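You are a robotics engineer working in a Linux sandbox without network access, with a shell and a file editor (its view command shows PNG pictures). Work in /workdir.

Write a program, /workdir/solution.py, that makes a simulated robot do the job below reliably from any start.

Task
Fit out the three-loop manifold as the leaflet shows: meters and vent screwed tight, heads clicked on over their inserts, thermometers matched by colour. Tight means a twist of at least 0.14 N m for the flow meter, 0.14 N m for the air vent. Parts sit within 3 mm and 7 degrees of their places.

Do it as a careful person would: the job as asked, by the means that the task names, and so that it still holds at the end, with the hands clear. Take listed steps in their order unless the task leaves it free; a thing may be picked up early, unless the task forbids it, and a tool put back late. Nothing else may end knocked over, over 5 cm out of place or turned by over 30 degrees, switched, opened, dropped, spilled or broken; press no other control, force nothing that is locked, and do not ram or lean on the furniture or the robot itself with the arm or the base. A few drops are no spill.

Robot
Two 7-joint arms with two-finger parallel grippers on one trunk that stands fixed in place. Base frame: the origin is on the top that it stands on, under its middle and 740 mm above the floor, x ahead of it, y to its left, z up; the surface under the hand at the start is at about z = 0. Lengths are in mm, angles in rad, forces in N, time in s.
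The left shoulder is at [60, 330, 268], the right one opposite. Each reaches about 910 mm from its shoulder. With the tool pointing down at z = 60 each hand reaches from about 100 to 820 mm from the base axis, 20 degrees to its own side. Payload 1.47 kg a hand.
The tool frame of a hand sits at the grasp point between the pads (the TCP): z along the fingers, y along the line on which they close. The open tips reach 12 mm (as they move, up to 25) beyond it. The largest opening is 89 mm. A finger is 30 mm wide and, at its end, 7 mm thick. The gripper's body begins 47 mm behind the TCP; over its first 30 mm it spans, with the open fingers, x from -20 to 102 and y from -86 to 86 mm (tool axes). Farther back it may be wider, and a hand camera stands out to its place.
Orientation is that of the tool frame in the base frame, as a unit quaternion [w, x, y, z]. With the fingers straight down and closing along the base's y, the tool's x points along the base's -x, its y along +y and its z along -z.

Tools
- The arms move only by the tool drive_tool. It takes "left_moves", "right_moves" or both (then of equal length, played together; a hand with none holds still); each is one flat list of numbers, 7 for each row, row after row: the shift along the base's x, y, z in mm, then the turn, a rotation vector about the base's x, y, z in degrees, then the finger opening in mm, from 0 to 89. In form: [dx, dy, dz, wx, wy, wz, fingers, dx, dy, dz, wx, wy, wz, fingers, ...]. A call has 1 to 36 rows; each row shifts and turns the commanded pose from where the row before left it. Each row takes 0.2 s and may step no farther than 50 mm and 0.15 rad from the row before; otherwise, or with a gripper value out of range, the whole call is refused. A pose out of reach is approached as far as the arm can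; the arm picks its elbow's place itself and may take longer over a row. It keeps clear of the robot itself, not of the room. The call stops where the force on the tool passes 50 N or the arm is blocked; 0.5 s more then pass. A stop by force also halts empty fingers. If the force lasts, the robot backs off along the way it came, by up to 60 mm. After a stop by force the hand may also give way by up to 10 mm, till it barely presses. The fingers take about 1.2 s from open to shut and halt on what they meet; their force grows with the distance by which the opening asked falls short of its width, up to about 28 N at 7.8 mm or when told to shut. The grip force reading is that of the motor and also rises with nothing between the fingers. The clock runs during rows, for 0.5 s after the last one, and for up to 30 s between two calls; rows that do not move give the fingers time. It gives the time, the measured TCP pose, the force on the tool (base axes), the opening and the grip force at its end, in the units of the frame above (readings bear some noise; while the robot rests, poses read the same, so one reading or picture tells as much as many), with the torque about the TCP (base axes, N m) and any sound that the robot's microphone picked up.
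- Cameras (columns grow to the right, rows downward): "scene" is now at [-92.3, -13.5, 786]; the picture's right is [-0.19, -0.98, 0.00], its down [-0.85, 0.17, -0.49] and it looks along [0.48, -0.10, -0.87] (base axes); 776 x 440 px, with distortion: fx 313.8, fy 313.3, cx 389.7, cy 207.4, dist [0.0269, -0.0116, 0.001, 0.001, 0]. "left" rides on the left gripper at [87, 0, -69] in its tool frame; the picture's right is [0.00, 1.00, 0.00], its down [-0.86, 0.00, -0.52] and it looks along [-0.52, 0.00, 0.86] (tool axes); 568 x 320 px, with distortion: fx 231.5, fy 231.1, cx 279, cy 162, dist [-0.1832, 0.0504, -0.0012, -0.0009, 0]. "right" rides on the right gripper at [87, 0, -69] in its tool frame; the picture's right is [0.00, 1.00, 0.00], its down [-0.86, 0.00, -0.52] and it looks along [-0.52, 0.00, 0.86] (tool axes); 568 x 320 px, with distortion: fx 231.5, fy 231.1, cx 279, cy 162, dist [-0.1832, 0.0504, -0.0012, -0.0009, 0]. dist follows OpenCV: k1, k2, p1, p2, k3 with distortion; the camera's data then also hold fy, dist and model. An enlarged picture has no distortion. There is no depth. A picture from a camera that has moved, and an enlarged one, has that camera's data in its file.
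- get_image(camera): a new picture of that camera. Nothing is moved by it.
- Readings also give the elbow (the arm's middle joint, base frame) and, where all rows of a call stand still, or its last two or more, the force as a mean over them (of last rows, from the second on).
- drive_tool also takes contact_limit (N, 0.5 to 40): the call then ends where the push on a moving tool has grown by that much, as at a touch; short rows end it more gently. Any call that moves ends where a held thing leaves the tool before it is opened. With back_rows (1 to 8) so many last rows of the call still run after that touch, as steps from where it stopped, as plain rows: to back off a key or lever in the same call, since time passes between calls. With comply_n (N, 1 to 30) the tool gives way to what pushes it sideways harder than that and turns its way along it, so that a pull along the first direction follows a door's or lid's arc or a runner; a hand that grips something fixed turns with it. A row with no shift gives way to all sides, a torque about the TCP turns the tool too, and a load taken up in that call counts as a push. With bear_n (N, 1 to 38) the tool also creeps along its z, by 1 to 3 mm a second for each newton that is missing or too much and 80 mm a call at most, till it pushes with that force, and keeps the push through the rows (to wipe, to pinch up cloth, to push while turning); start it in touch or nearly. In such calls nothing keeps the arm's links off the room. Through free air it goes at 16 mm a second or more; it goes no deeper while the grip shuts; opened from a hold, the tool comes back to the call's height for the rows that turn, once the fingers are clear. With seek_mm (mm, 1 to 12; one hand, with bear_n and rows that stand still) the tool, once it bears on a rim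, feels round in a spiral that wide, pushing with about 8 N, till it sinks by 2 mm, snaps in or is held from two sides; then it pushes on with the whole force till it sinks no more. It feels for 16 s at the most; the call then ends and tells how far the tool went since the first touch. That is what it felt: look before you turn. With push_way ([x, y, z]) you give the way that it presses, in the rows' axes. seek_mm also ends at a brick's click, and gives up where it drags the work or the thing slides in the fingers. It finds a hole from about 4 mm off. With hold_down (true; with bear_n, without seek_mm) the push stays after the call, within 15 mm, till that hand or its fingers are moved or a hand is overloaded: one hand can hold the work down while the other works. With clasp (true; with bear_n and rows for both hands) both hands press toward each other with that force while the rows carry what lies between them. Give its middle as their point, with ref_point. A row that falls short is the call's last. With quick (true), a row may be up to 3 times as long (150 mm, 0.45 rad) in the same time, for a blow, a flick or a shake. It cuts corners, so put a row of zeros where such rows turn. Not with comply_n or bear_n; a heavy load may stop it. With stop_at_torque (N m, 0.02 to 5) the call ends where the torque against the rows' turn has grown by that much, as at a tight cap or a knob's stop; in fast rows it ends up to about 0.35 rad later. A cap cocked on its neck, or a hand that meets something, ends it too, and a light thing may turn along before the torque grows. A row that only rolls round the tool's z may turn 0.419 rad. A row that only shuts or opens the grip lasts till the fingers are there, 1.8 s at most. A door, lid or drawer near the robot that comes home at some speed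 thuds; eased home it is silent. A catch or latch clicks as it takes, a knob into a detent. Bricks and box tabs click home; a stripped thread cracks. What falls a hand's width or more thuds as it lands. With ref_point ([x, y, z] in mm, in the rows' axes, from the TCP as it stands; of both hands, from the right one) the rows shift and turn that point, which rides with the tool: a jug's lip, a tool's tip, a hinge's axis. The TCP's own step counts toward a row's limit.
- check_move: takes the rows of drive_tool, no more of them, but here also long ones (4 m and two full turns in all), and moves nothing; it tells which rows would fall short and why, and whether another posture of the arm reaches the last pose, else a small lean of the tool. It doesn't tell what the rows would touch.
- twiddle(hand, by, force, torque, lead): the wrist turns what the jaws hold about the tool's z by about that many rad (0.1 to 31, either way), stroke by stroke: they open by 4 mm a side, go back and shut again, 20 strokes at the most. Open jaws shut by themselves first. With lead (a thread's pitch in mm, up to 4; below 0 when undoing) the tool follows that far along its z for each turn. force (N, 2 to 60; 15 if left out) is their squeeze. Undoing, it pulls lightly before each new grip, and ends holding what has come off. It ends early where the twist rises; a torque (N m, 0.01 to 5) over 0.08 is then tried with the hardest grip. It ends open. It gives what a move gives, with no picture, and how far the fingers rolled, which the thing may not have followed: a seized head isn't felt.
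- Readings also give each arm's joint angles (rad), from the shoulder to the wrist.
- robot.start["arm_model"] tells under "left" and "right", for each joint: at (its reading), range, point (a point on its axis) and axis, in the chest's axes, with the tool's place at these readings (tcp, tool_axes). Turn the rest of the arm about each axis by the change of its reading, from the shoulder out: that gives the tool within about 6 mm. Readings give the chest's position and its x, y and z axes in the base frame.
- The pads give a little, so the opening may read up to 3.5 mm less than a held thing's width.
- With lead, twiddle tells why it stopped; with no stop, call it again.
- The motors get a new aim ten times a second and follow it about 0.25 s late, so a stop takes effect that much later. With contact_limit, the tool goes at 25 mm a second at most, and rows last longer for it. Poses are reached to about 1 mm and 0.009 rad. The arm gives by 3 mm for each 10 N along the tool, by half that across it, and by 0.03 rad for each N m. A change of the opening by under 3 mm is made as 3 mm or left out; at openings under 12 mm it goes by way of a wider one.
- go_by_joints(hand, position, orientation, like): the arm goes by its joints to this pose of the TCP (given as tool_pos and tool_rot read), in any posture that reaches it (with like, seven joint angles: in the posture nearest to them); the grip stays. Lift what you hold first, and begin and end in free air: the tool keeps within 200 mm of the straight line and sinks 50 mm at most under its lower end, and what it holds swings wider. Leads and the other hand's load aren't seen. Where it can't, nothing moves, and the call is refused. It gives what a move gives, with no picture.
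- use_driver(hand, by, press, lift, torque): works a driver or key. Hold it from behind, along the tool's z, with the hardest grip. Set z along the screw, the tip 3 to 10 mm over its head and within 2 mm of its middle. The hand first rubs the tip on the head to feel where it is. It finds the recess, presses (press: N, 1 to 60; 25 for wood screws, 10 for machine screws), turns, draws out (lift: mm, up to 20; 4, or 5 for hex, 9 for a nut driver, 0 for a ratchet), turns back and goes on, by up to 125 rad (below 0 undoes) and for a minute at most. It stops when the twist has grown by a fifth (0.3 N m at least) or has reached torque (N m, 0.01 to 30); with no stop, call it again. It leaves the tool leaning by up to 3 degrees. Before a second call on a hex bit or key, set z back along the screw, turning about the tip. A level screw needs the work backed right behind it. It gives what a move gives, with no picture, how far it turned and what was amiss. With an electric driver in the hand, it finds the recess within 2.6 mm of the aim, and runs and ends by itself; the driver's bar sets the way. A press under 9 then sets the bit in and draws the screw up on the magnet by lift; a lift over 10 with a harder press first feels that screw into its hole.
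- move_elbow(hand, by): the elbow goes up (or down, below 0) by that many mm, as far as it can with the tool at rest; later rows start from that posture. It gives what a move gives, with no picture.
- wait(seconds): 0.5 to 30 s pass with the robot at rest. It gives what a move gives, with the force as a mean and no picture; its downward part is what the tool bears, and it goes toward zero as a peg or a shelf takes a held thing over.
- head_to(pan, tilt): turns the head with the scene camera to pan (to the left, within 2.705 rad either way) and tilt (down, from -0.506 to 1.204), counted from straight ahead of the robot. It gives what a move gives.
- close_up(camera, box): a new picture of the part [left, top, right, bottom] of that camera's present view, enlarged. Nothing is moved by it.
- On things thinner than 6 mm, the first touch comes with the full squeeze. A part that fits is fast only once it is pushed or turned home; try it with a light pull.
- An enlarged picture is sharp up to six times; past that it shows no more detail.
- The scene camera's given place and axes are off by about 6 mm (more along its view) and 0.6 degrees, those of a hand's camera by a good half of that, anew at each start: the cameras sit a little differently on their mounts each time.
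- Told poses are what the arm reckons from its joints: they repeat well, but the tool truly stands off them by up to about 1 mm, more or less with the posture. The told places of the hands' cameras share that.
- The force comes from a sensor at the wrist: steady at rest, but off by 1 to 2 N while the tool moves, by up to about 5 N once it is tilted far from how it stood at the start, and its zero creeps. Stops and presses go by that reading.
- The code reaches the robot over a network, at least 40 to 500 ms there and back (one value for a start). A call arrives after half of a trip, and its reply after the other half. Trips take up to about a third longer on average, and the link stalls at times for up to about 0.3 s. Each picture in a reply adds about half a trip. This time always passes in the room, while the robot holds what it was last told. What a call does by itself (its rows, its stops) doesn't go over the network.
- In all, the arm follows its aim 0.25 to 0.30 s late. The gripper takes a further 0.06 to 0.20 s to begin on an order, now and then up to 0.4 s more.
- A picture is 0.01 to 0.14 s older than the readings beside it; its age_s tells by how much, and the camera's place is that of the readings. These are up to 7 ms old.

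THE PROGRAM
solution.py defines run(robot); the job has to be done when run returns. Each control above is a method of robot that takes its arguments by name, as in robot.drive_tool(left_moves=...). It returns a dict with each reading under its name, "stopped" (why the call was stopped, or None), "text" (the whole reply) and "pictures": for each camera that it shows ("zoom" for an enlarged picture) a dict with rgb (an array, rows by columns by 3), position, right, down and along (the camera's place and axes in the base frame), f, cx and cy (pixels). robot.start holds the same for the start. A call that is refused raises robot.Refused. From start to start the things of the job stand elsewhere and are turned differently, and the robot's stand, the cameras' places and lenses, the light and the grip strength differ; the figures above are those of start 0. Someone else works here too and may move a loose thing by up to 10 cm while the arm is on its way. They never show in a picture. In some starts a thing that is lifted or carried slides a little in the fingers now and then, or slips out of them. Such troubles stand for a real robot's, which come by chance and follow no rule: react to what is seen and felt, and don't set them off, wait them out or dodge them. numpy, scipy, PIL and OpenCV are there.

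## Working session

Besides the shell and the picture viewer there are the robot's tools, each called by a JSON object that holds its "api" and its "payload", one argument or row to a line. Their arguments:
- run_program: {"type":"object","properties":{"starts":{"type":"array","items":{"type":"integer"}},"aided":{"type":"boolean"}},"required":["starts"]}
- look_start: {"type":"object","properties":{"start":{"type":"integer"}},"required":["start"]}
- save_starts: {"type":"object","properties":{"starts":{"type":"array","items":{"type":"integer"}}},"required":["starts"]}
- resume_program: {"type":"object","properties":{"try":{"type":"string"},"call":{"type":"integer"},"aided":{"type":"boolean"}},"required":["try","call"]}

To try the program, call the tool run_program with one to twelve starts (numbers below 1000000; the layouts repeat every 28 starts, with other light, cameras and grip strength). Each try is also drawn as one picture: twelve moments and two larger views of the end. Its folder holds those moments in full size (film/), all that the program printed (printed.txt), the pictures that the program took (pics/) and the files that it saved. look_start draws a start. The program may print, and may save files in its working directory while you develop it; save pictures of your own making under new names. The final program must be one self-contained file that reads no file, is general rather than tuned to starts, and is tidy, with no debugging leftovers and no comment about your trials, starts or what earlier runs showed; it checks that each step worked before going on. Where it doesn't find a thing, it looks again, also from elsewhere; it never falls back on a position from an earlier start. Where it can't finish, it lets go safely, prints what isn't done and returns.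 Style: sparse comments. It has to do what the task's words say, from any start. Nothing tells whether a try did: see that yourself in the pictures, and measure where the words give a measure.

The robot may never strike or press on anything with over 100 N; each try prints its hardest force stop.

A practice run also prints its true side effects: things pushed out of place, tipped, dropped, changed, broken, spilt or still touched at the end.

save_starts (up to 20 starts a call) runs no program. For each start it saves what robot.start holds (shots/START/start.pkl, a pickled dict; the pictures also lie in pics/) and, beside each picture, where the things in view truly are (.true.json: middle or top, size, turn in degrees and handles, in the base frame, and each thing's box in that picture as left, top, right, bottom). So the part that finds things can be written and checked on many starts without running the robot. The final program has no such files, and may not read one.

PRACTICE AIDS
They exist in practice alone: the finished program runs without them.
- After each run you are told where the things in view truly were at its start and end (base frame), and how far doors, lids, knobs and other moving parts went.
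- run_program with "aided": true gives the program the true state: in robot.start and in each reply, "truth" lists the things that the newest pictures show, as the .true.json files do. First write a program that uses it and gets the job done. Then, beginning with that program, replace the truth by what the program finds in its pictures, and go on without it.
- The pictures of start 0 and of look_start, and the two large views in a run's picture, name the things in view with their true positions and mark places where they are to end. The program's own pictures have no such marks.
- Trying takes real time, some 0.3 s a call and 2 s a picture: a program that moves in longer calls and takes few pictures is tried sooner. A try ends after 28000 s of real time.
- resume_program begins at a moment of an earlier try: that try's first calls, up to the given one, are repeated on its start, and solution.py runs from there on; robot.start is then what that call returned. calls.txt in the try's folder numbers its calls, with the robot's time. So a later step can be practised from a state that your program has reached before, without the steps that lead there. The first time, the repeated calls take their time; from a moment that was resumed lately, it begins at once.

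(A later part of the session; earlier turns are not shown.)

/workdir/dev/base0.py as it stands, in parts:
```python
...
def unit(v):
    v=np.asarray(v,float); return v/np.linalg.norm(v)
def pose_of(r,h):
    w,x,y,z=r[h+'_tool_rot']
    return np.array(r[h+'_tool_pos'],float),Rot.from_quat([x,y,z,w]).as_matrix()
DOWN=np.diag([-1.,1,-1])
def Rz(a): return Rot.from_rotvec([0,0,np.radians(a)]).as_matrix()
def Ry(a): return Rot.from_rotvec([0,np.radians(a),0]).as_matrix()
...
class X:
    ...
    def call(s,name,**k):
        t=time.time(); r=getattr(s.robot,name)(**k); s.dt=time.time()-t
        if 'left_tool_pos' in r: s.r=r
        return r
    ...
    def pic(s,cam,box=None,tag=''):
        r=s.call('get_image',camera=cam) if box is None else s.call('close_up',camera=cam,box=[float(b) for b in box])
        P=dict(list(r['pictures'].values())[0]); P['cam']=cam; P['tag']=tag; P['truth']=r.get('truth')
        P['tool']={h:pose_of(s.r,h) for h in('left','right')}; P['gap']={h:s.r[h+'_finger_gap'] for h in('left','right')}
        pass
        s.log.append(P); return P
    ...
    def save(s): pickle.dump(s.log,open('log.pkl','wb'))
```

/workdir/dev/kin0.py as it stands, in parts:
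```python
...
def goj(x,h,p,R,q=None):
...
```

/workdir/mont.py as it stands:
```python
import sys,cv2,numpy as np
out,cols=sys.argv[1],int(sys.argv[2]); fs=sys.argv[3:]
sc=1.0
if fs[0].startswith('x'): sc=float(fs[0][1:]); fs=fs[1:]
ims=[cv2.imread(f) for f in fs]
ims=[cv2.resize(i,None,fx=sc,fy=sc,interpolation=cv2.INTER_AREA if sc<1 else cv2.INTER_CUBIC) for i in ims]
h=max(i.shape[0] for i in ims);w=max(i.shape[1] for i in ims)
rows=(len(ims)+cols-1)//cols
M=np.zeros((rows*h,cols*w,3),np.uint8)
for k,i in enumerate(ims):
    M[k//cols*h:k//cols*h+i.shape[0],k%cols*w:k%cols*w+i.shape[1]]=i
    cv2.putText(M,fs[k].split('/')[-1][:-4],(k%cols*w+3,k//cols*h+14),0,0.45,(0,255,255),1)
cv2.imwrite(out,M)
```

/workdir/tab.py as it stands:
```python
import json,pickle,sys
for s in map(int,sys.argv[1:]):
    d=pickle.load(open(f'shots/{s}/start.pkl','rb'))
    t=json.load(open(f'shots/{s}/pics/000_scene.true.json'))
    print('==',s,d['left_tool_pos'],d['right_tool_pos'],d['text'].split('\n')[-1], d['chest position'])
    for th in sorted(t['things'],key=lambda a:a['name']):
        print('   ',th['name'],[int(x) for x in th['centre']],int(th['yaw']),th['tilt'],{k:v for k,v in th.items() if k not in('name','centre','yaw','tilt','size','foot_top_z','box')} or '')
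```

```bash
cd /workdir; cut -c1-250 runs/007_start0/printed.txt | head -24; python3 mont.py /tmp/m.png 2 runs/007_start0/pics/*zoom.png
```

```text
goj dq max 1.57 norm 1.58 T 2.6 dt 1.7 q [-1.55 -0.27 -0.    2.03 -0.    1.38  0.02] qerr [ 0.076 -0.001 -0.066  0.    -0.016 -0.001  0.012] perr [ 0.1 -0.1  0.2] fk [ 0.2 -0.2  0.1] None []
goj dq max 2.76 norm 3.89 T 2.9 dt 1.9 q [ 0.59  0.05 -0.19  2.41 -1.25 -1.33 -0.15] qerr [-0.102 -0.526  0.258  0.169  3.143  2.463 -2.817] perr [-0.3  0.1  0.4] fk [ 0.1 -0.1 -0.4] None []
goj dq max 3.13 norm 4.40 T 6.3 dt 3.9 q [ 1.23  0.08 -0.84  2.41 -1.23 -1.38 -1.7 ] qerr [ 0.341 -0.789  0.072  0.138  2.96   1.941  3.298] perr [ 0.4  0.4 -0.6] fk [ 0.3 -0.2  0.3] None []
move err [-0.1 -0.1  0.1] t 13.8 dt 0.8 [330.3, -49.7, 399.5] [0.272, 0.272, 0.653, -0.653] F [-0.1, -0.3, 0.1] T [-0.01, 0.03, 0.01] gap 88.8 0.0 q [1.569, -0.71, -0.771, 2.548, 1.73, 0.567, 1.599] stop None []
move err [ 0.1  0.  -0.1] t 17.1 dt 0.9 [330.4, -49.7, 399.4] [0.272, 0.272, 0.653, -0.653] F [0.2, -0.2, 0.0] T [-0.02, 0.03, -0.03] gap 40.3 0.0 q [1.569, -0.71, -0.771, 2.548, 1.73, 0.567, 1.599] stop None []
move err [0. 0. 0.] t 20.1 dt 0.8 [330.4, -49.6, 399.4] [0.272, 0.272, 0.653, -0.653] F [0.1, -0.2, 0.1] T [-0.01, 0.03, -0.01] gap 20.4 0.0 q [1.569, -0.71, -0.771, 2.548, 1.73, 0.567, 1.599] stop None []
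goj dq max 1.84 norm 2.83 T 3.2 dt 2.1 q [ 0.38 -0.83 -0.16  2.41 -0.11  1.56  0.27] qerr [ 0.013 -0.003 -0.009  0.    -0.005 -0.     0.001] perr [0.1 0.3 0.5] fk [-0.  -0.2 -0.4] None []
goj dq max 1.60 norm 1.60 T 2.6 dt 1.8 q [ 0.34 -0.83 -0.13  2.41 -0.1   1.56 -1.32] qerr [ 0.002 -0.    -0.003 -0.     0.     0.002 -0.004] perr [ 0.   0.3 -0.2] fk [-0.4 -0.3  0. ] None []
goj dq max 1.25 norm 1.26 T 2.2 dt 1.6 q [ 0.27 -0.82 -0.09  2.41 -0.07  1.55 -2.58] qerr [ 0.01  -0.    -0.008  0.    -0.004  0.001  0.   ] perr [-0.3 -0.1 -0.5] fk [0.1 0.5 0.1] None []
goj dq max 0.64 norm 0.86 T 1.5 dt 0.9 q [ 0.92 -0.97 -0.45  2.39 -0.37  1.66 -2.87] qerr [ 0.005 -0.001 -0.004 -0.002 -0.002  0.001 -0.001] perr [0.6 0.4 0.1] fk [-0.  -0.2  0.1] None []
goj dq max 0.05 norm 0.10 T 0.8 dt 0.6 q [ 0.96 -1.02 -0.5   2.38 -0.42  1.71 -2.87] qerr [-0.005  0.002  0.     0.001  0.003 -0.004 -0.006] perr [ 0.2 -0.5  0. ] fk [-0.1  0.1 -0.4] None []
goj dq max 2.31 norm 3.00 T 3.4 dt 2.4 q [-0.52 -0.47 -0.1   2.79 -0.06  0.82 -0.57] qerr [ 0.013  0.002 -0.013 -0.001 -0.009  0.002  0.009] perr [ 0.1 -0.2 -0.1] fk [-0.4 -0.2 -0.6] None []
goj dq max 0.90 norm 1.22 T 1.8 dt 1.4 q [-0.6  -1.37 -0.46  2.99  0.42  0.79 -1.07] qerr [ 0.003 -0.004  0.001 -0.    -0.015 -0.001  0.014] perr [-0.4 -0.3  0. ] fk [-0.1  0.5  0. ] None []
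goj dq max 1.51 norm 2.68 T 2.5 dt 1.6 q [-0.28  0.14 -0.04  1.76 -0.36  2.23 -0.4 ] qerr [-0.    -0.003 -0.    -0.001  0.004 -0.001  0.003] perr [ 0.5 -0.2  0.1] fk [-0.1 -0.3  0.4] None []
goj dq max 1.64 norm 2.76 T 2.6 dt 1.7 q [ 1.35 -0.68  0.06  3.02  0.05  0.8   0.31] qerr [-0.022 -0.002  0.027 -0.     0.023  0.    -0.018] perr [0.2 0.2 0.3] fk [-0.1 -0.4 -0.1] None []
goj dq max 1.27 norm 1.47 T 2.3 dt 1.8 q [ 0.06 -1.2  -0.08  3.13 -0.08  1.22  0.06] qerr [-0.003  0.005  0.001 -0.003  0.002 -0.003 -0.007] perr [0.3 0.2 0.2] fk [0.5 0.  0.4] None []
refused it found no way there; nothing moved
refused it found no way there; nothing moved
goj dq max 0.66 norm 0.99 T 1.8 dt 1.2 q [-0.3  -0.54 -0.03  2.62 -0.02  1.06 -0.31] qerr [ 0.012  0.003 -0.011 -0.004 -0.006  0.001  0.01 ] perr [0.5 0.4 0.1] fk [0.1 0.  0.3] None []
[0, 0, 0] [350.2, 430.0, 200.0] [0.0, 1.0, 0.002, -0.001] [-0.283, -0.541, -0.044, 2.62, -0.026, 1.063, -0.304] 47.2
[0, 0, 0] [350.2, 430.0, 200.0] [0.0, 1.0, 0.003, -0.001] [-0.283, -0.541, -0.044, 2.62, -0.026, 1.063, -0.304] 48.0
[0, 0, 1] [350.1, 430.2, 201.1] [0.0, 1.0, 0.003, -0.001] [-0.283, -0.541, -0.044, 2.618, -0.026, 1.066, -0.304] 48.8
[0, 0, 1] [350.3, 429.9, 202.3] [0.0, 1.0, 0.003, -0.001] [-0.283, -0.543, -0.044, 2.615, -0.026, 1.07, -0.304] 49.6
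[0, 0, -1] [350.1, 430.2, 200.9] [0.0, 1.0, 0.003, -0.001] [-0.283, -0.541, -0.044, 2.618, -0.026, 1.066, -0.304] 50.4
```

View /tmp/m.png

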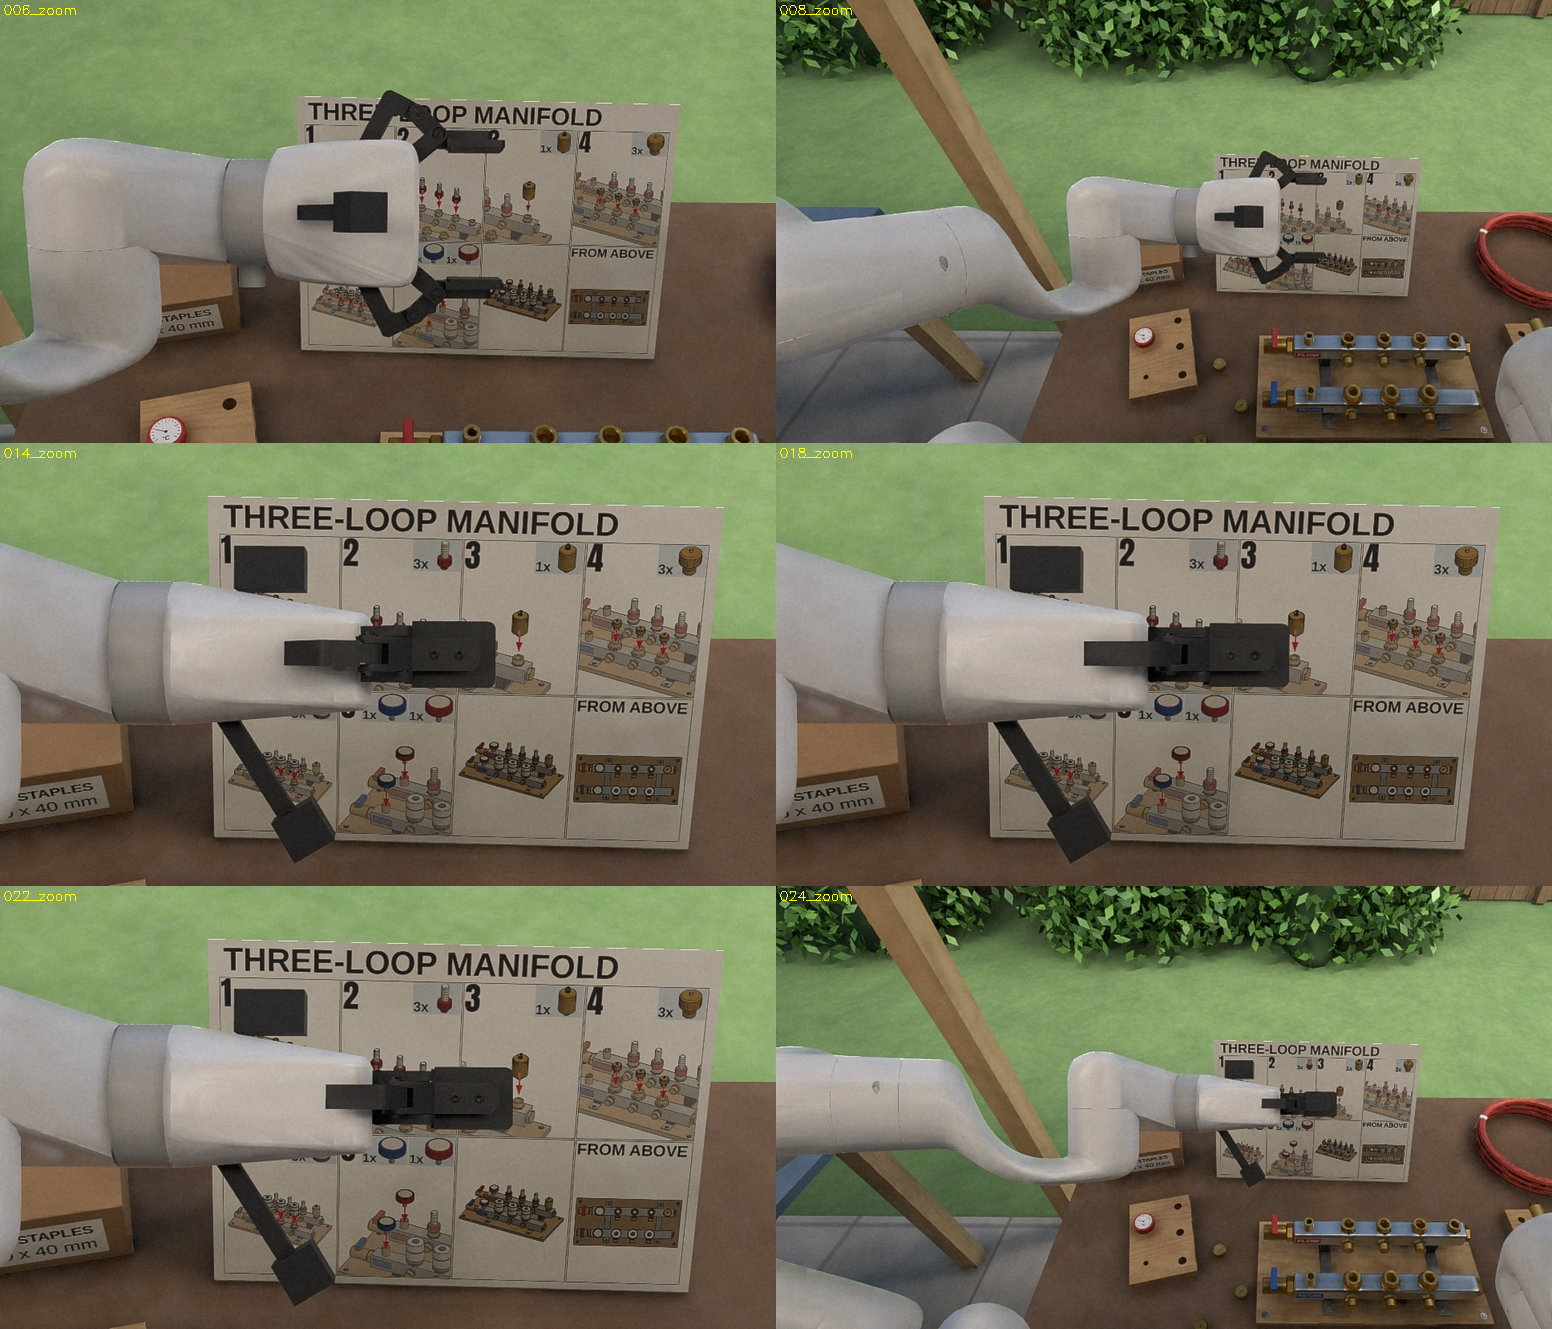

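```bash
cd /workdir
cat > dev/col0.py <<'E'
import pickle,cv2,numpy as np
rows=[]
for s in range(28):
    d=pickle.load(open(f'shots/{s}/start.pkl','rb'));P=d['pictures']['scene']
    def proj(X):
        v=X-P['position'];z=v@P['along'];return np.stack([P['cx']+P['f']*(v@P['right'])/z,P['cy']+P['f']*(v@P['down'])/z],-1)
    g=np.stack(np.meshgrid(np.arange(50,450,10),np.arange(-400,400,10),[0]),-1).reshape(-1,3)
    uv=proj(g).round().astype(int);c=P['rgb'][uv[:,1].clip(0,439),uv[:,0].clip(0,775)].astype(float)+4
    ch=np.log(c[:,[0,2]]/c[:,1:2]); 
    dd=((ch[:,None]-ch[None])**2).sum(-1)<0.04**2; ok=(ch[:,0]-ch[:,1]>0.12)
    k=np.argmax(dd.sum(1)*ok); print(s,np.median(c[dd[k]],0)-4,ch[dd[k]].mean(0).round(2),dd[k].mean().round(2))
E
python3 dev/col0.py
```

```text
0 [79. 62. 51.] [ 0.23 -0.2 ] 0.27
1 [89. 72. 57.] [ 0.2  -0.21] 0.4
2 [90. 74. 62.] [ 0.19 -0.16] 0.32
3 [106.  73.  53.] [ 0.35 -0.31] 0.33
4 [96. 79. 65.] [ 0.19 -0.2 ] 0.32
5 [97. 77. 63.] [ 0.23 -0.19] 0.24
6 [110.  86.  68.] [ 0.23 -0.21] 0.34
7 [104.  81.  62.] [ 0.23 -0.25] 0.37
8 [79.  61.5 47. ] [ 0.23 -0.25] 0.32
9 [80. 62. 47.] [ 0.25 -0.27] 0.38
10 [80. 64. 56.] [ 0.2  -0.12] 0.24
11 [92. 72. 54.] [ 0.23 -0.28] 0.48
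12 [114.  88.  68.] [ 0.25 -0.25] 0.38
13 [100.  78.  57.] [ 0.23 -0.29] 0.43
14 [75. 64. 53.] [ 0.16 -0.19] 0.28
15 [106.  85.  67.] [ 0.22 -0.22] 0.39
16 [102.  83.  72.] [ 0.2  -0.14] 0.33
17 [92. 70. 58.] [ 0.26 -0.18] 0.32
18 [102.  67.  48.] [ 0.4 -0.3] 0.3
19 [115.  88.  68.] [ 0.25 -0.24] 0.38
20 [99. 80. 61.] [ 0.21 -0.25] 0.33
21 [81. 61. 47.] [ 0.28 -0.25] 0.21
22 [87. 76. 64.] [ 0.14 -0.16] 0.4
23 [105.  86.  71.] [ 0.18 -0.18] 0.41
24 [93. 75. 60.] [ 0.2  -0.22] 0.44
25 [107.  85.  68.] [ 0.23 -0.21] 0.39
26 [113.  86.  65.] [ 0.25 -0.26] 0.38
27 [99. 80. 69.] [ 0.2  -0.14] 0.42
```

```bash
mkdir -p /workdir/src; cd /workdir; cat > dev/find0.py <<'E'
import cv2
def sig(x): return 1/(1+np.exp(-np.clip(x,-30,30)))
def proj0(P,X):
    v=X-P['position'];z=v@P['along'];a=(v@P['right'])/z;b=(v@P['down'])/z
    k=1
    if 'dist' in P: r2=a*a+b*b;k=1+P['dist'][0]*r2+P['dist'][1]*r2*r2
    return np.stack([P['cx']+P['f']*a*k,P['cy']+P['f']*b*k],-1)
def find0(P):
    im=P['rgb'].astype(np.float32)+4;H,W=im.shape[:2]
    def look(M,X):
        uv=proj0(P,X).round().astype(int);return M[uv[...,1].clip(0,H-1),uv[...,0].clip(0,W-1)]
    g=np.stack(np.meshgrid(np.arange(50,450,10),np.arange(-400,400,10),[0]),-1).reshape(-1,3)
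    c=look(im,g);ch=np.log(c[:,[0,2]]/c[:,1:2]);dd=((ch[:,None]-ch[None])**2).sum(-1)<0.04**2
    t=np.median(c[dd[np.argmax(dd.sum(1)*(ch[:,0]-ch[:,1]>0.12))]],0)
    im=cv2.GaussianBlur(im*np.array([104,84,68],np.float32)/t,(0,0),1.0)
    u=np.log(im[...,0]/im[...,1]);v=np.log(im[...,2]/im[...,1])
    M=dict(red=sig((u-0.6)/.1)*sig((v+.45)/.1),blue=sig((v-u-.5)/.1),brass=sig((-v-.55)/.07),steel=sig((v-u+.2)/.05),wood=sig((-v-.32)/.04))
    pts=dict(red=[(46+d,197,95) for d in(-15,0,15)],blue=[(-46+d,195,75) for d in(-15,0,15)],
      brass=[(x,y,z) for x,z in((46,92),(-46,75)) for y in(-64,0,64,136,175)]+[(46,-127,92)],
      steel=[(x,y,z) for x,z in((46,80),(-46,60)) for y in(-100,-32,32,100,112)],
      wood=[(x,y,12) for x in(-92,) for y in range(-160,220,40)])
    G=np.stack(np.meshgrid(np.arange(180,420,5),np.arange(-330,300,5),np.radians(np.arange(-12,13,2))),-1).reshape(-1,3)
    S=0
    for k,p in pts.items():
        p=np.array(p,float);c,s=np.cos(G[:,2:]),np.sin(G[:,2:])
        X=np.stack([G[:,:1]+c*p[:,0]-s*p[:,1],G[:,1:2]+s*p[:,0]+c*p[:,1],p[:,2]+0*c],-1)
        S=S+look(M[k],X).mean(1)
    k=np.argmax(S);return G[k],S[k]
E
cat > /tmp/t.py <<'E'
import numpy as np,pickle
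exec(open('dev/find0.py').read())
for s in range(28):
    d=pickle.load(open(f'shots/{s}/start.pkl','rb'));g,S=find0(d['pictures']['scene']);print(s,g[:2],np.degrees(g[2]).round(),S.round(2))
E
python3 /tmp/t.py
```

```text
0 [ 295. -190.] 0.0 3.94
1 [275. 105.] 0.0 4.02
2 [285. 100.] 0.0 3.95
3 [ 235. -245.] -2.0 3.41
4 [ 290. -200.] 0.0 3.9
5 [ 235. -245.] 0.0 3.75
6 [ 235. -250.] 0.0 3.57
7 [ 230. -235.] -2.0 3.55
8 [ 280. -190.] -2.0 4.28
9 [ 290. -195.] -2.0 4.49
10 [ 245. -240.] 0.0 3.89
11 [285. 110.] 0.0 4.18
12 [275. 100.] 0.0 3.65
13 [ 235. -230.] 2.0 3.94
14 [ 290. -185.] 0.0 4.42
15 [285. 110.] 0.0 3.81
16 [295. 110.] 0.0 4.35
17 [285.  60.] 0.0 4.2
18 [ 290. -190.] 0.0 4.14
19 [ 245. -250.] 0.0 3.63
20 [ 255. -235.] 0.0 3.98
21 [ 275. -190.] -2.0 4.1
22 [275. 105.] 0.0 3.69
23 [290. 100.] 0.0 4.23
24 [280.  95.] 0.0 4.01
25 [300. 105.] 0.0 3.24
26 [ 235. -240.] 0.0 3.96
27 [ 285. -195.] -2.0 3.8
```

```bash
cd /workdir; cat dev/base0.py dev/kin0.py > solution.py; cat >> solution.py <<'E'
import re
def run(robot):
    np.set_printoptions(suppress=True,linewidth=200)
    x=X(robot); out=open('probe.txt','w')
    import builtins,sys; sys.stdout=out
    goj(x,'right',[68,-730,330],Rz(90)@DOWN)
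    def probe(h,p1,R,p2,gap):
        p0,R0=pose_of(x.r,h); w=np.degrees(Rot.from_matrix(R@R0.T).as_rotvec()); p1=np.array(p1,float);p2=np.array(p2,float)
        rows=list(p1-p0)+list(w)+[gap]+list(p2-p1)+[0,0,0,gap]
        t=x.call('check_move',**{h+'_moves':[float(v) for v in rows]})['text']
        m=re.search(r'row 2: (.*?); short by ([\d.]+) mm and ([\d.]+)',t)
        if 'row 1' in t: return 'R1:'+t[20:110]
        if not m: return 'free'
        return (p2+unit(p1-p2)*float(m.group(2))).round(),m.group(1)[-16:],m.group(3)
    h='left'
    for tilt in (0,25,45):
      for yaw in (180,90,20):
        R=Ry(tilt)@Rz(yaw)@DOWN
        if not goj(x,h,[300,330,200],R): continue
        for z in (28,110):
          for gap in (89,45):
            print('base tilt',tilt,'yaw',yaw,'z',z,'gap',gap,probe(h,[300,330,z],R,[60,330,z],gap))
    for yaw in (180,90,0,-90):
        R=Rz(yaw)@DOWN
        if not goj(x,h,[250,0,300],R): continue
        for z in (28,150,300,450):
            print('mast yaw',yaw,'z',z,probe(h,[250,0,z],R,[0,0,z],89))
        if not goj(x,h,[150,100,300],R): continue
        for z in (28,150):
            print('mast diag yaw',yaw,'z',z,probe(h,[150,150,z],R,[0,0,z],89))
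    goj(x,h,[300,100,350],Rz(180)@Ry(25)@DOWN@np.eye(3)); x.pic(h,tag='a'); x.pic(h,[0,0,568,320],'full'); print({k:v for k,v in x.log[-1].items() if k in('f','cx','cy')})
    goj(x,h,[300,100,400],Rz(180)@Ry(-25)@DOWN); x.pic(h,tag='a')
    goj(x,h,[100,200,420],Rz(-100)@Ry(-40)@DOWN); x.pic(h,tag='a')
    x.call('head_to',pan=0.0,tilt=0.9)
    for a,b in ((180,180),(90,-90)):
        goj(x,'left',[380,200,330],Rz(a)@DOWN);goj(x,'right',[380,-200,330],Rz(b)@DOWN)
        x.pic('scene'); x.log[-1]['q']={h:x.r[h+'_joint angles'] for h in('left','right')}
    x.save(); out.flush()
E
```

```text
(no output)
```

{"api": "run_program", "payload": {
  "starts": [24]
}}

```text
start 24: the program ran to its end; ended at 75 s after 92 calls; force stops 0; side effects: none; picture: runs/008_start24/film.png
truly, at the start (base frame, mm): valve insert middle [223.0, 412.0, 15.0], turned -177.0 degrees; valve insert middle [290.0, 464.0, 27.0], turned -90.0 degrees; valve insert middle [403.0, 513.0, 15.0], turned -71.0 degrees; blue thermometer middle [117.0, 556.0, 18.0], turned -100.0 degrees; red thermometer middle [254.0, 632.0, 18.0], turned 78.0 degrees; actuator head middle [380.0, -275.0, 20.0], turned 100.0 degrees; flow meter middle [172.0, -104.0, 13.0], turned -21.0 degrees; actuator head middle [292.0, -296.0, 20.0], turned 0.0 degrees; flow meter middle [269.0, -180.0, 13.0], turned -134.0 degrees; actuator head middle [172.0, -338.0, 20.0], turned -63.0 degrees; flow meter middle [303.0, -131.0, 45.0], turned -80.0 degrees; air vent middle [348.0, -73.0, 28.0], turned 87.0 degrees; pipe coil middle [590.0, -300.0, 24.0], turned -90.0 degrees; meter holder middle [275.0, -136.0, 12.0], turned -80.0 degrees
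truly, at the end (base frame, mm): valve insert middle [223.0, 412.0, 15.0], turned -177.0 degrees; valve insert middle [290.0, 464.0, 27.0], turned -90.0 degrees; valve insert middle [403.0, 513.0, 15.0], turned -71.0 degrees; blue thermometer middle [117.0, 556.0, 18.0], turned -100.0 degrees; red thermometer middle [254.0, 632.0, 18.0], turned 78.0 degrees; actuator head middle [380.0, -275.0, 20.0], turned 100.0 degrees; flow meter middle [172.0, -104.0, 13.0], turned -21.0 degrees; actuator head middle [292.0, -296.0, 20.0], turned 0.0 degrees; flow meter middle [269.0, -180.0, 13.0], turned -134.0 degrees; actuator head middle [172.0, -338.0, 20.0], turned -63.0 degrees; flow meter middle [303.0, -131.0, 45.0], turned -80.0 degrees; air vent middle [348.0, -73.0, 28.0], turned 87.0 degrees; manifold leaflet middle [548.0, 199.0, 133.0], turned -98.0 degrees; meter holder middle [275.0, -136.0, 12.0], turned -80.0 degrees; pipe coil middle [590.0, -300.0, 24.0], turned -90.0 degrees; valve holder middle [290.0, 500.0, 12.0], turned -90.0 degrees
```

```bash
cd /workdir; grep -v '^goj' runs/008_start24/probe.txt | cut -c1-150 | sed 's/array//; s/  */ /g'; python3 mont.py /tmp/m.png 2 runs/008_start24/pics/0[1-9]*.png runs/008_start24/pics/1*.png 2>/dev/null || python3 mont.py /tmp/m.png 2 runs/008_start24/pics/0[1-9]*.png
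```

```text
base tilt 0 yaw 180 z 28 gap 89 (([240., 330., 28.]), 'at the shoulder)', '0.0')
base tilt 0 yaw 180 z 28 gap 45 (([240., 330., 28.]), 'at the shoulder)', '0.0')
base tilt 0 yaw 180 z 110 gap 89 (([191., 330., 110.]), 'at the shoulder)', '0.0')
base tilt 0 yaw 180 z 110 gap 45 (([191., 330., 110.]), 'at the shoulder)', '0.0')
base tilt 0 yaw 90 z 28 gap 89 (([240., 330., 28.]), 'at the shoulder)', '0.0')
base tilt 0 yaw 90 z 28 gap 45 (([240., 330., 28.]), 'at the shoulder)', '0.0')
base tilt 0 yaw 90 z 110 gap 89 (([215., 330., 110.]), "the robot's body", '0.0')
base tilt 0 yaw 90 z 110 gap 45 (([215., 330., 110.]), "the robot's body", '0.0')
base tilt 0 yaw 20 z 28 gap 89 (([240., 330., 28.]), 'at the shoulder)', '0.0')
base tilt 0 yaw 20 z 28 gap 45 (([240., 330., 28.]), 'at the shoulder)', '0.0')
base tilt 0 yaw 20 z 110 gap 89 (([231., 330., 110.]), "the robot's body", '0.0')
base tilt 0 yaw 20 z 110 gap 45 (([231., 330., 110.]), "the robot's body", '0.0')
base tilt 25 yaw 180 z 28 gap 89 (([156., 330., 28.]), 'at the shoulder)', '0.0')
base tilt 25 yaw 180 z 28 gap 45 (([156., 330., 28.]), 'at the shoulder)', '0.0')
base tilt 25 yaw 180 z 110 gap 89 (([144., 330., 110.]), "the robot's body", '0.0')
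base tilt 25 yaw 180 z 110 gap 45 (([144., 330., 110.]), "the robot's body", '0.0')
base tilt 25 yaw 90 z 28 gap 89 (([201., 330., 28.]), "the robot's body", '0.0')
base tilt 25 yaw 90 z 28 gap 45 (([201., 330., 28.]), "the robot's body", '0.0')
base tilt 25 yaw 90 z 110 gap 89 (([189., 330., 110.]), "the robot's body", '0.0')
base tilt 25 yaw 90 z 110 gap 45 (([189., 330., 110.]), "the robot's body", '0.0')
base tilt 25 yaw 20 z 28 gap 89 (([188., 330., 28.]), "the robot's body", '0.0')
base tilt 25 yaw 20 z 28 gap 45 (([188., 330., 28.]), "the robot's body", '0.0')
base tilt 25 yaw 20 z 110 gap 89 (([183., 330., 110.]), "the robot's body", '0.0')
base tilt 25 yaw 20 z 110 gap 45 (([183., 330., 110.]), "the robot's body", '0.0')
base tilt 45 yaw 180 z 28 gap 89 (([146., 330., 28.]), "the robot's body", '0.0')
base tilt 45 yaw 180 z 28 gap 45 (([146., 330., 28.]), "the robot's body", '0.0')
base tilt 45 yaw 180 z 110 gap 89 (([138., 330., 110.]), "the robot's body", '0.0')
base tilt 45 yaw 180 z 110 gap 45 (([138., 330., 110.]), "the robot's body", '0.0')
base tilt 45 yaw 90 z 28 gap 89 (([190., 330., 28.]), "the robot's body", '0.0')
base tilt 45 yaw 90 z 28 gap 45 (([190., 330., 28.]), "the robot's body", '0.0')
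base tilt 45 yaw 90 z 110 gap 89 (([179., 330., 110.]), "the robot's body", '0.0')
base tilt 45 yaw 90 z 110 gap 45 (([179., 330., 110.]), "the robot's body", '0.0')
base tilt 45 yaw 20 z 28 gap 89 (([165., 330., 28.]), "the robot's body", '0.0')
base tilt 45 yaw 20 z 28 gap 45 (([165., 330., 28.]), "the robot's body", '0.0')
base tilt 45 yaw 20 z 110 gap 89 (([155., 330., 110.]), "the robot's body", '0.0')
base tilt 45 yaw 20 z 110 gap 45 (([155., 330., 110.]), "the robot's body", '0.0')
mast yaw 180 z 28 (([73., 0., 28.]), "the robot's body", '0.0')
mast yaw 180 z 150 (([ 42., 0., 150.]), "the robot's body", '0.0')
mast yaw 180 z 300 (([ 3., 0., 300.]), "the robot's body", '0.0')
mast yaw 180 z 450 free
mast diag yaw 180 z 28 (([66., 66., 28.]), "the robot's body", '0.0')
mast diag yaw 180 z 150 (([ 32., 32., 150.]), "the robot's body", '0.0')
mast yaw 90 z 28 (([120., 0., 28.]), "the robot's body", '0.0')
mast yaw 90 z 150 (([ 77., 0., 150.]), "the robot's body", '0.0')
mast yaw 90 z 300 (([ 37., 0., 300.]), "the robot's body", '0.0')
mast yaw 90 z 450 free
mast diag yaw 90 z 28 (([66., 66., 28.]), "the robot's body", '0.0')
mast diag yaw 90 z 150 (([ 35., 35., 150.]), "the robot's body", '0.0')
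mast yaw 0 z 28 (([129., 0., 28.]), "the robot's body", '0.0')
mast yaw 0 z 150 (([ 94., 0., 150.]), "the robot's body", '0.0')
mast yaw 0 z 300 (([ 55., 0., 300.]), "the robot's body", '0.0')
mast yaw 0 z 450 (([ 16., 0., 450.]), "the robot's body", '0.0')
mast diag yaw 0 z 28 (([67., 67., 28.]), "the robot's body", '0.0')
mast diag yaw 0 z 150 (([ 26., 26., 150.]), "the robot's body", '0.0')
mast yaw -90 z 28 (([119., 0., 28.]), "the robot's body", '0.0')
mast yaw -90 z 150 (([ 77., 0., 150.]), "the robot's body", '0.0')
mast yaw -90 z 300 (([ 37., 0., 300.]), "the robot's body", '0.0')
mast yaw -90 z 450 free
mast diag yaw -90 z 28 (([66., 66., 28.]), "the robot's body", '0.0')
mast diag yaw -90 z 150 (([ 35., 35., 150.]), "the robot's body", '0.0')
{'f': 194.3, 'cx': 278.5, 'cy': 160.3}
```

View /tmp/m.png

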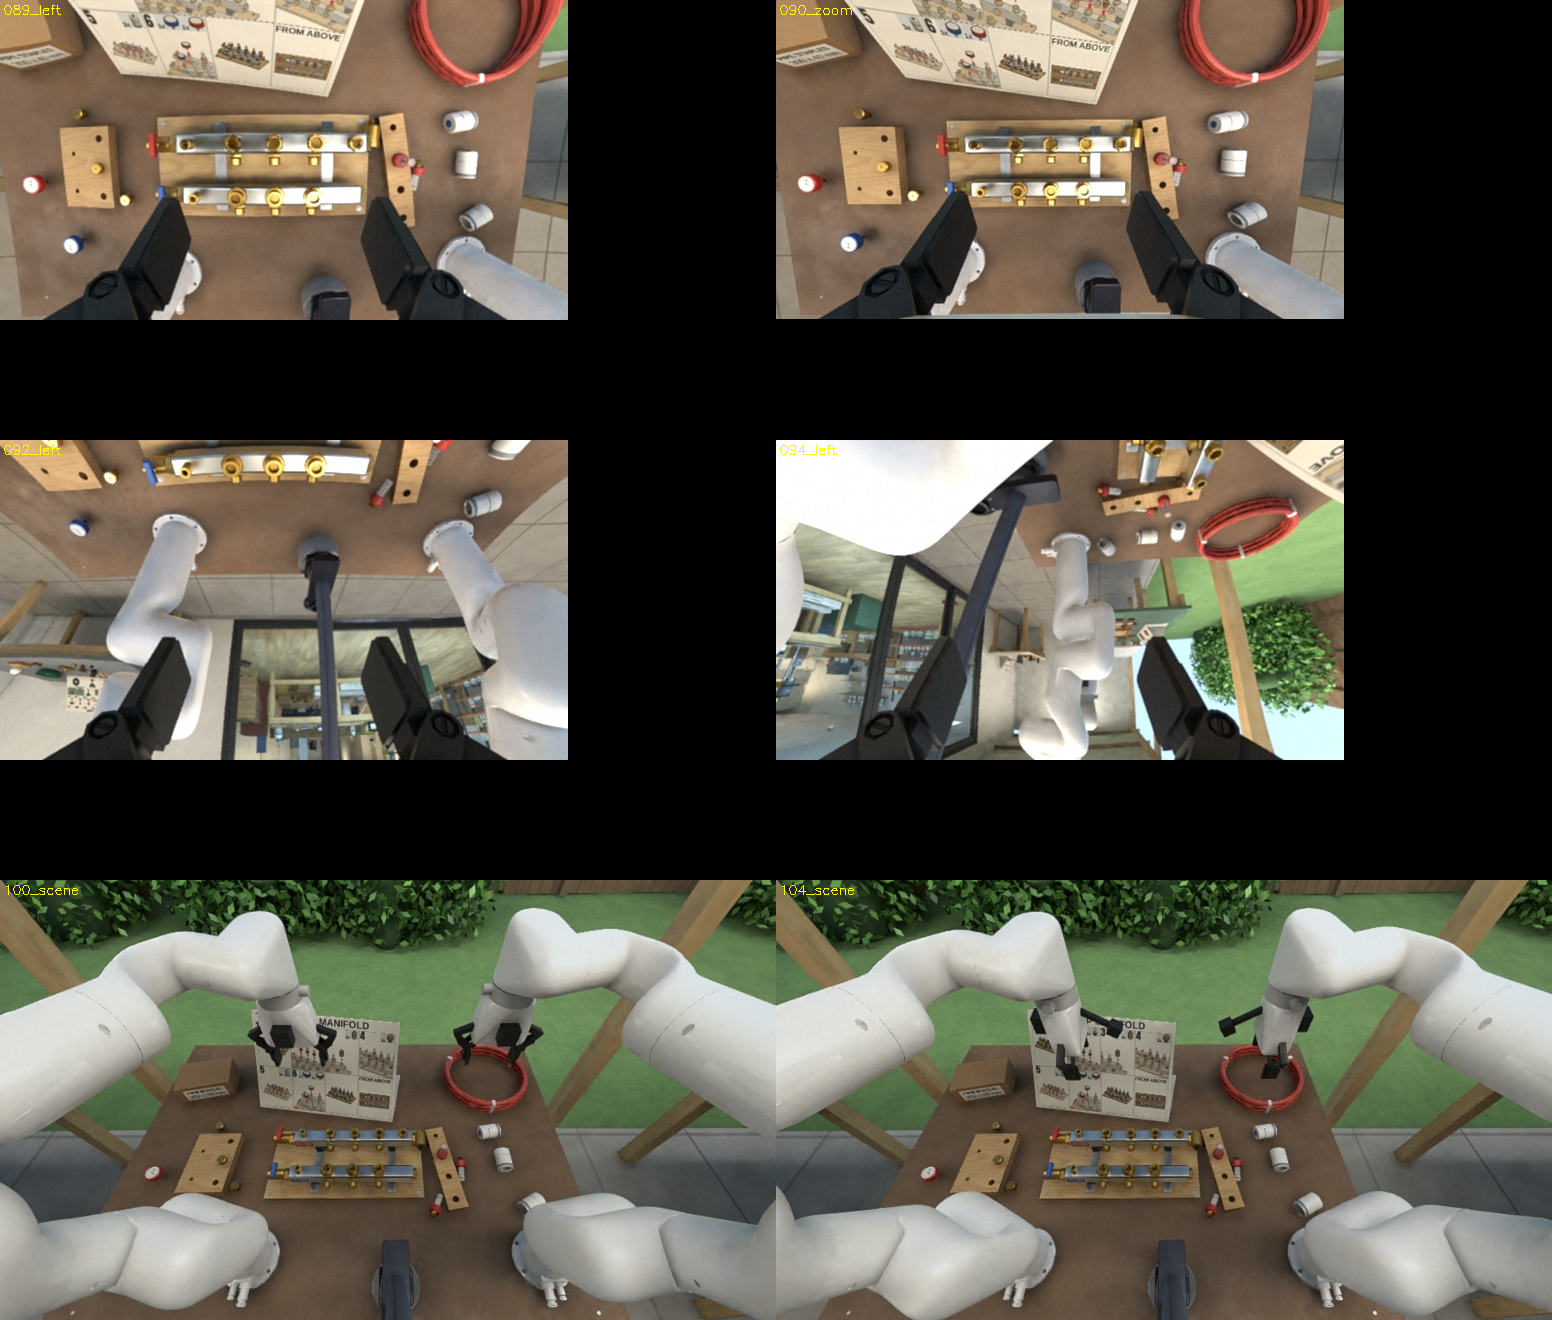

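```bash
cd /workdir; cat > /tmp/t.py <<'E'
exec(open('dev/base0.py').read())
import cv2
L=pickle.load(open('runs/007_start0/log.pkl','rb'))
out=[]
for k,plane,ax in ((0,0,(2,1)),(2,1,(2,0))):
    P=L[k];p,R=P['tool']['left']
    s=5.;a=np.arange(-190,40,1/s);b=np.arange(-100,115,1/s) if k==0 else np.arange(-70,115,1/s)
    A,B=np.meshgrid(a,b);X=np.zeros(A.shape+(3,));X[...,2]=A;X[...,ax[1]]=B
    v=X@R.T+p-P['position'];z=v@P['along']
    im=cv2.remap(P['rgb'][:,:,::-1],(P['cx']+P['f']*(v@P['right'])/z).astype('f4'),(P['cy']+P['f']*(v@P['down'])/z).astype('f4'),cv2.INTER_CUBIC)
    im=(255*(im/255.)**0.55).astype('u1')
    for t in range(-180,40,20): cv2.line(im,(int((t-a[0])*s),0),(int((t-a[0])*s),2000),(255,255,0),1); cv2.putText(im,str(t),(int((t-a[0])*s)+2,14),0,.5,(0,0,255),1)
    for t in range(-100,115,20): cv2.line(im,(0,int((t-b[0])*s)),(2000,int((t-b[0])*s)),(255,255,0),1); cv2.putText(im,str(t),(2,int((t-b[0])*s)-2),0,.5,(0,0,255),1)
    out.append(cv2.resize(im,None,fx=.75,fy=.75,interpolation=cv2.INTER_AREA)); print(R.T@(P['position']-p))
h=max(o.shape[0] for o in out)
cv2.imwrite('/tmp/m.png',np.hstack([cv2.copyMakeBorder(o,0,h-o.shape[0],0,0,0) for o in out]))
E
python3 /tmp/t.py
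```

```text
[573.15570907  -2.22207401 -47.7565236 ]
[  -2.70119366 -574.02308625  -49.8       ]
```

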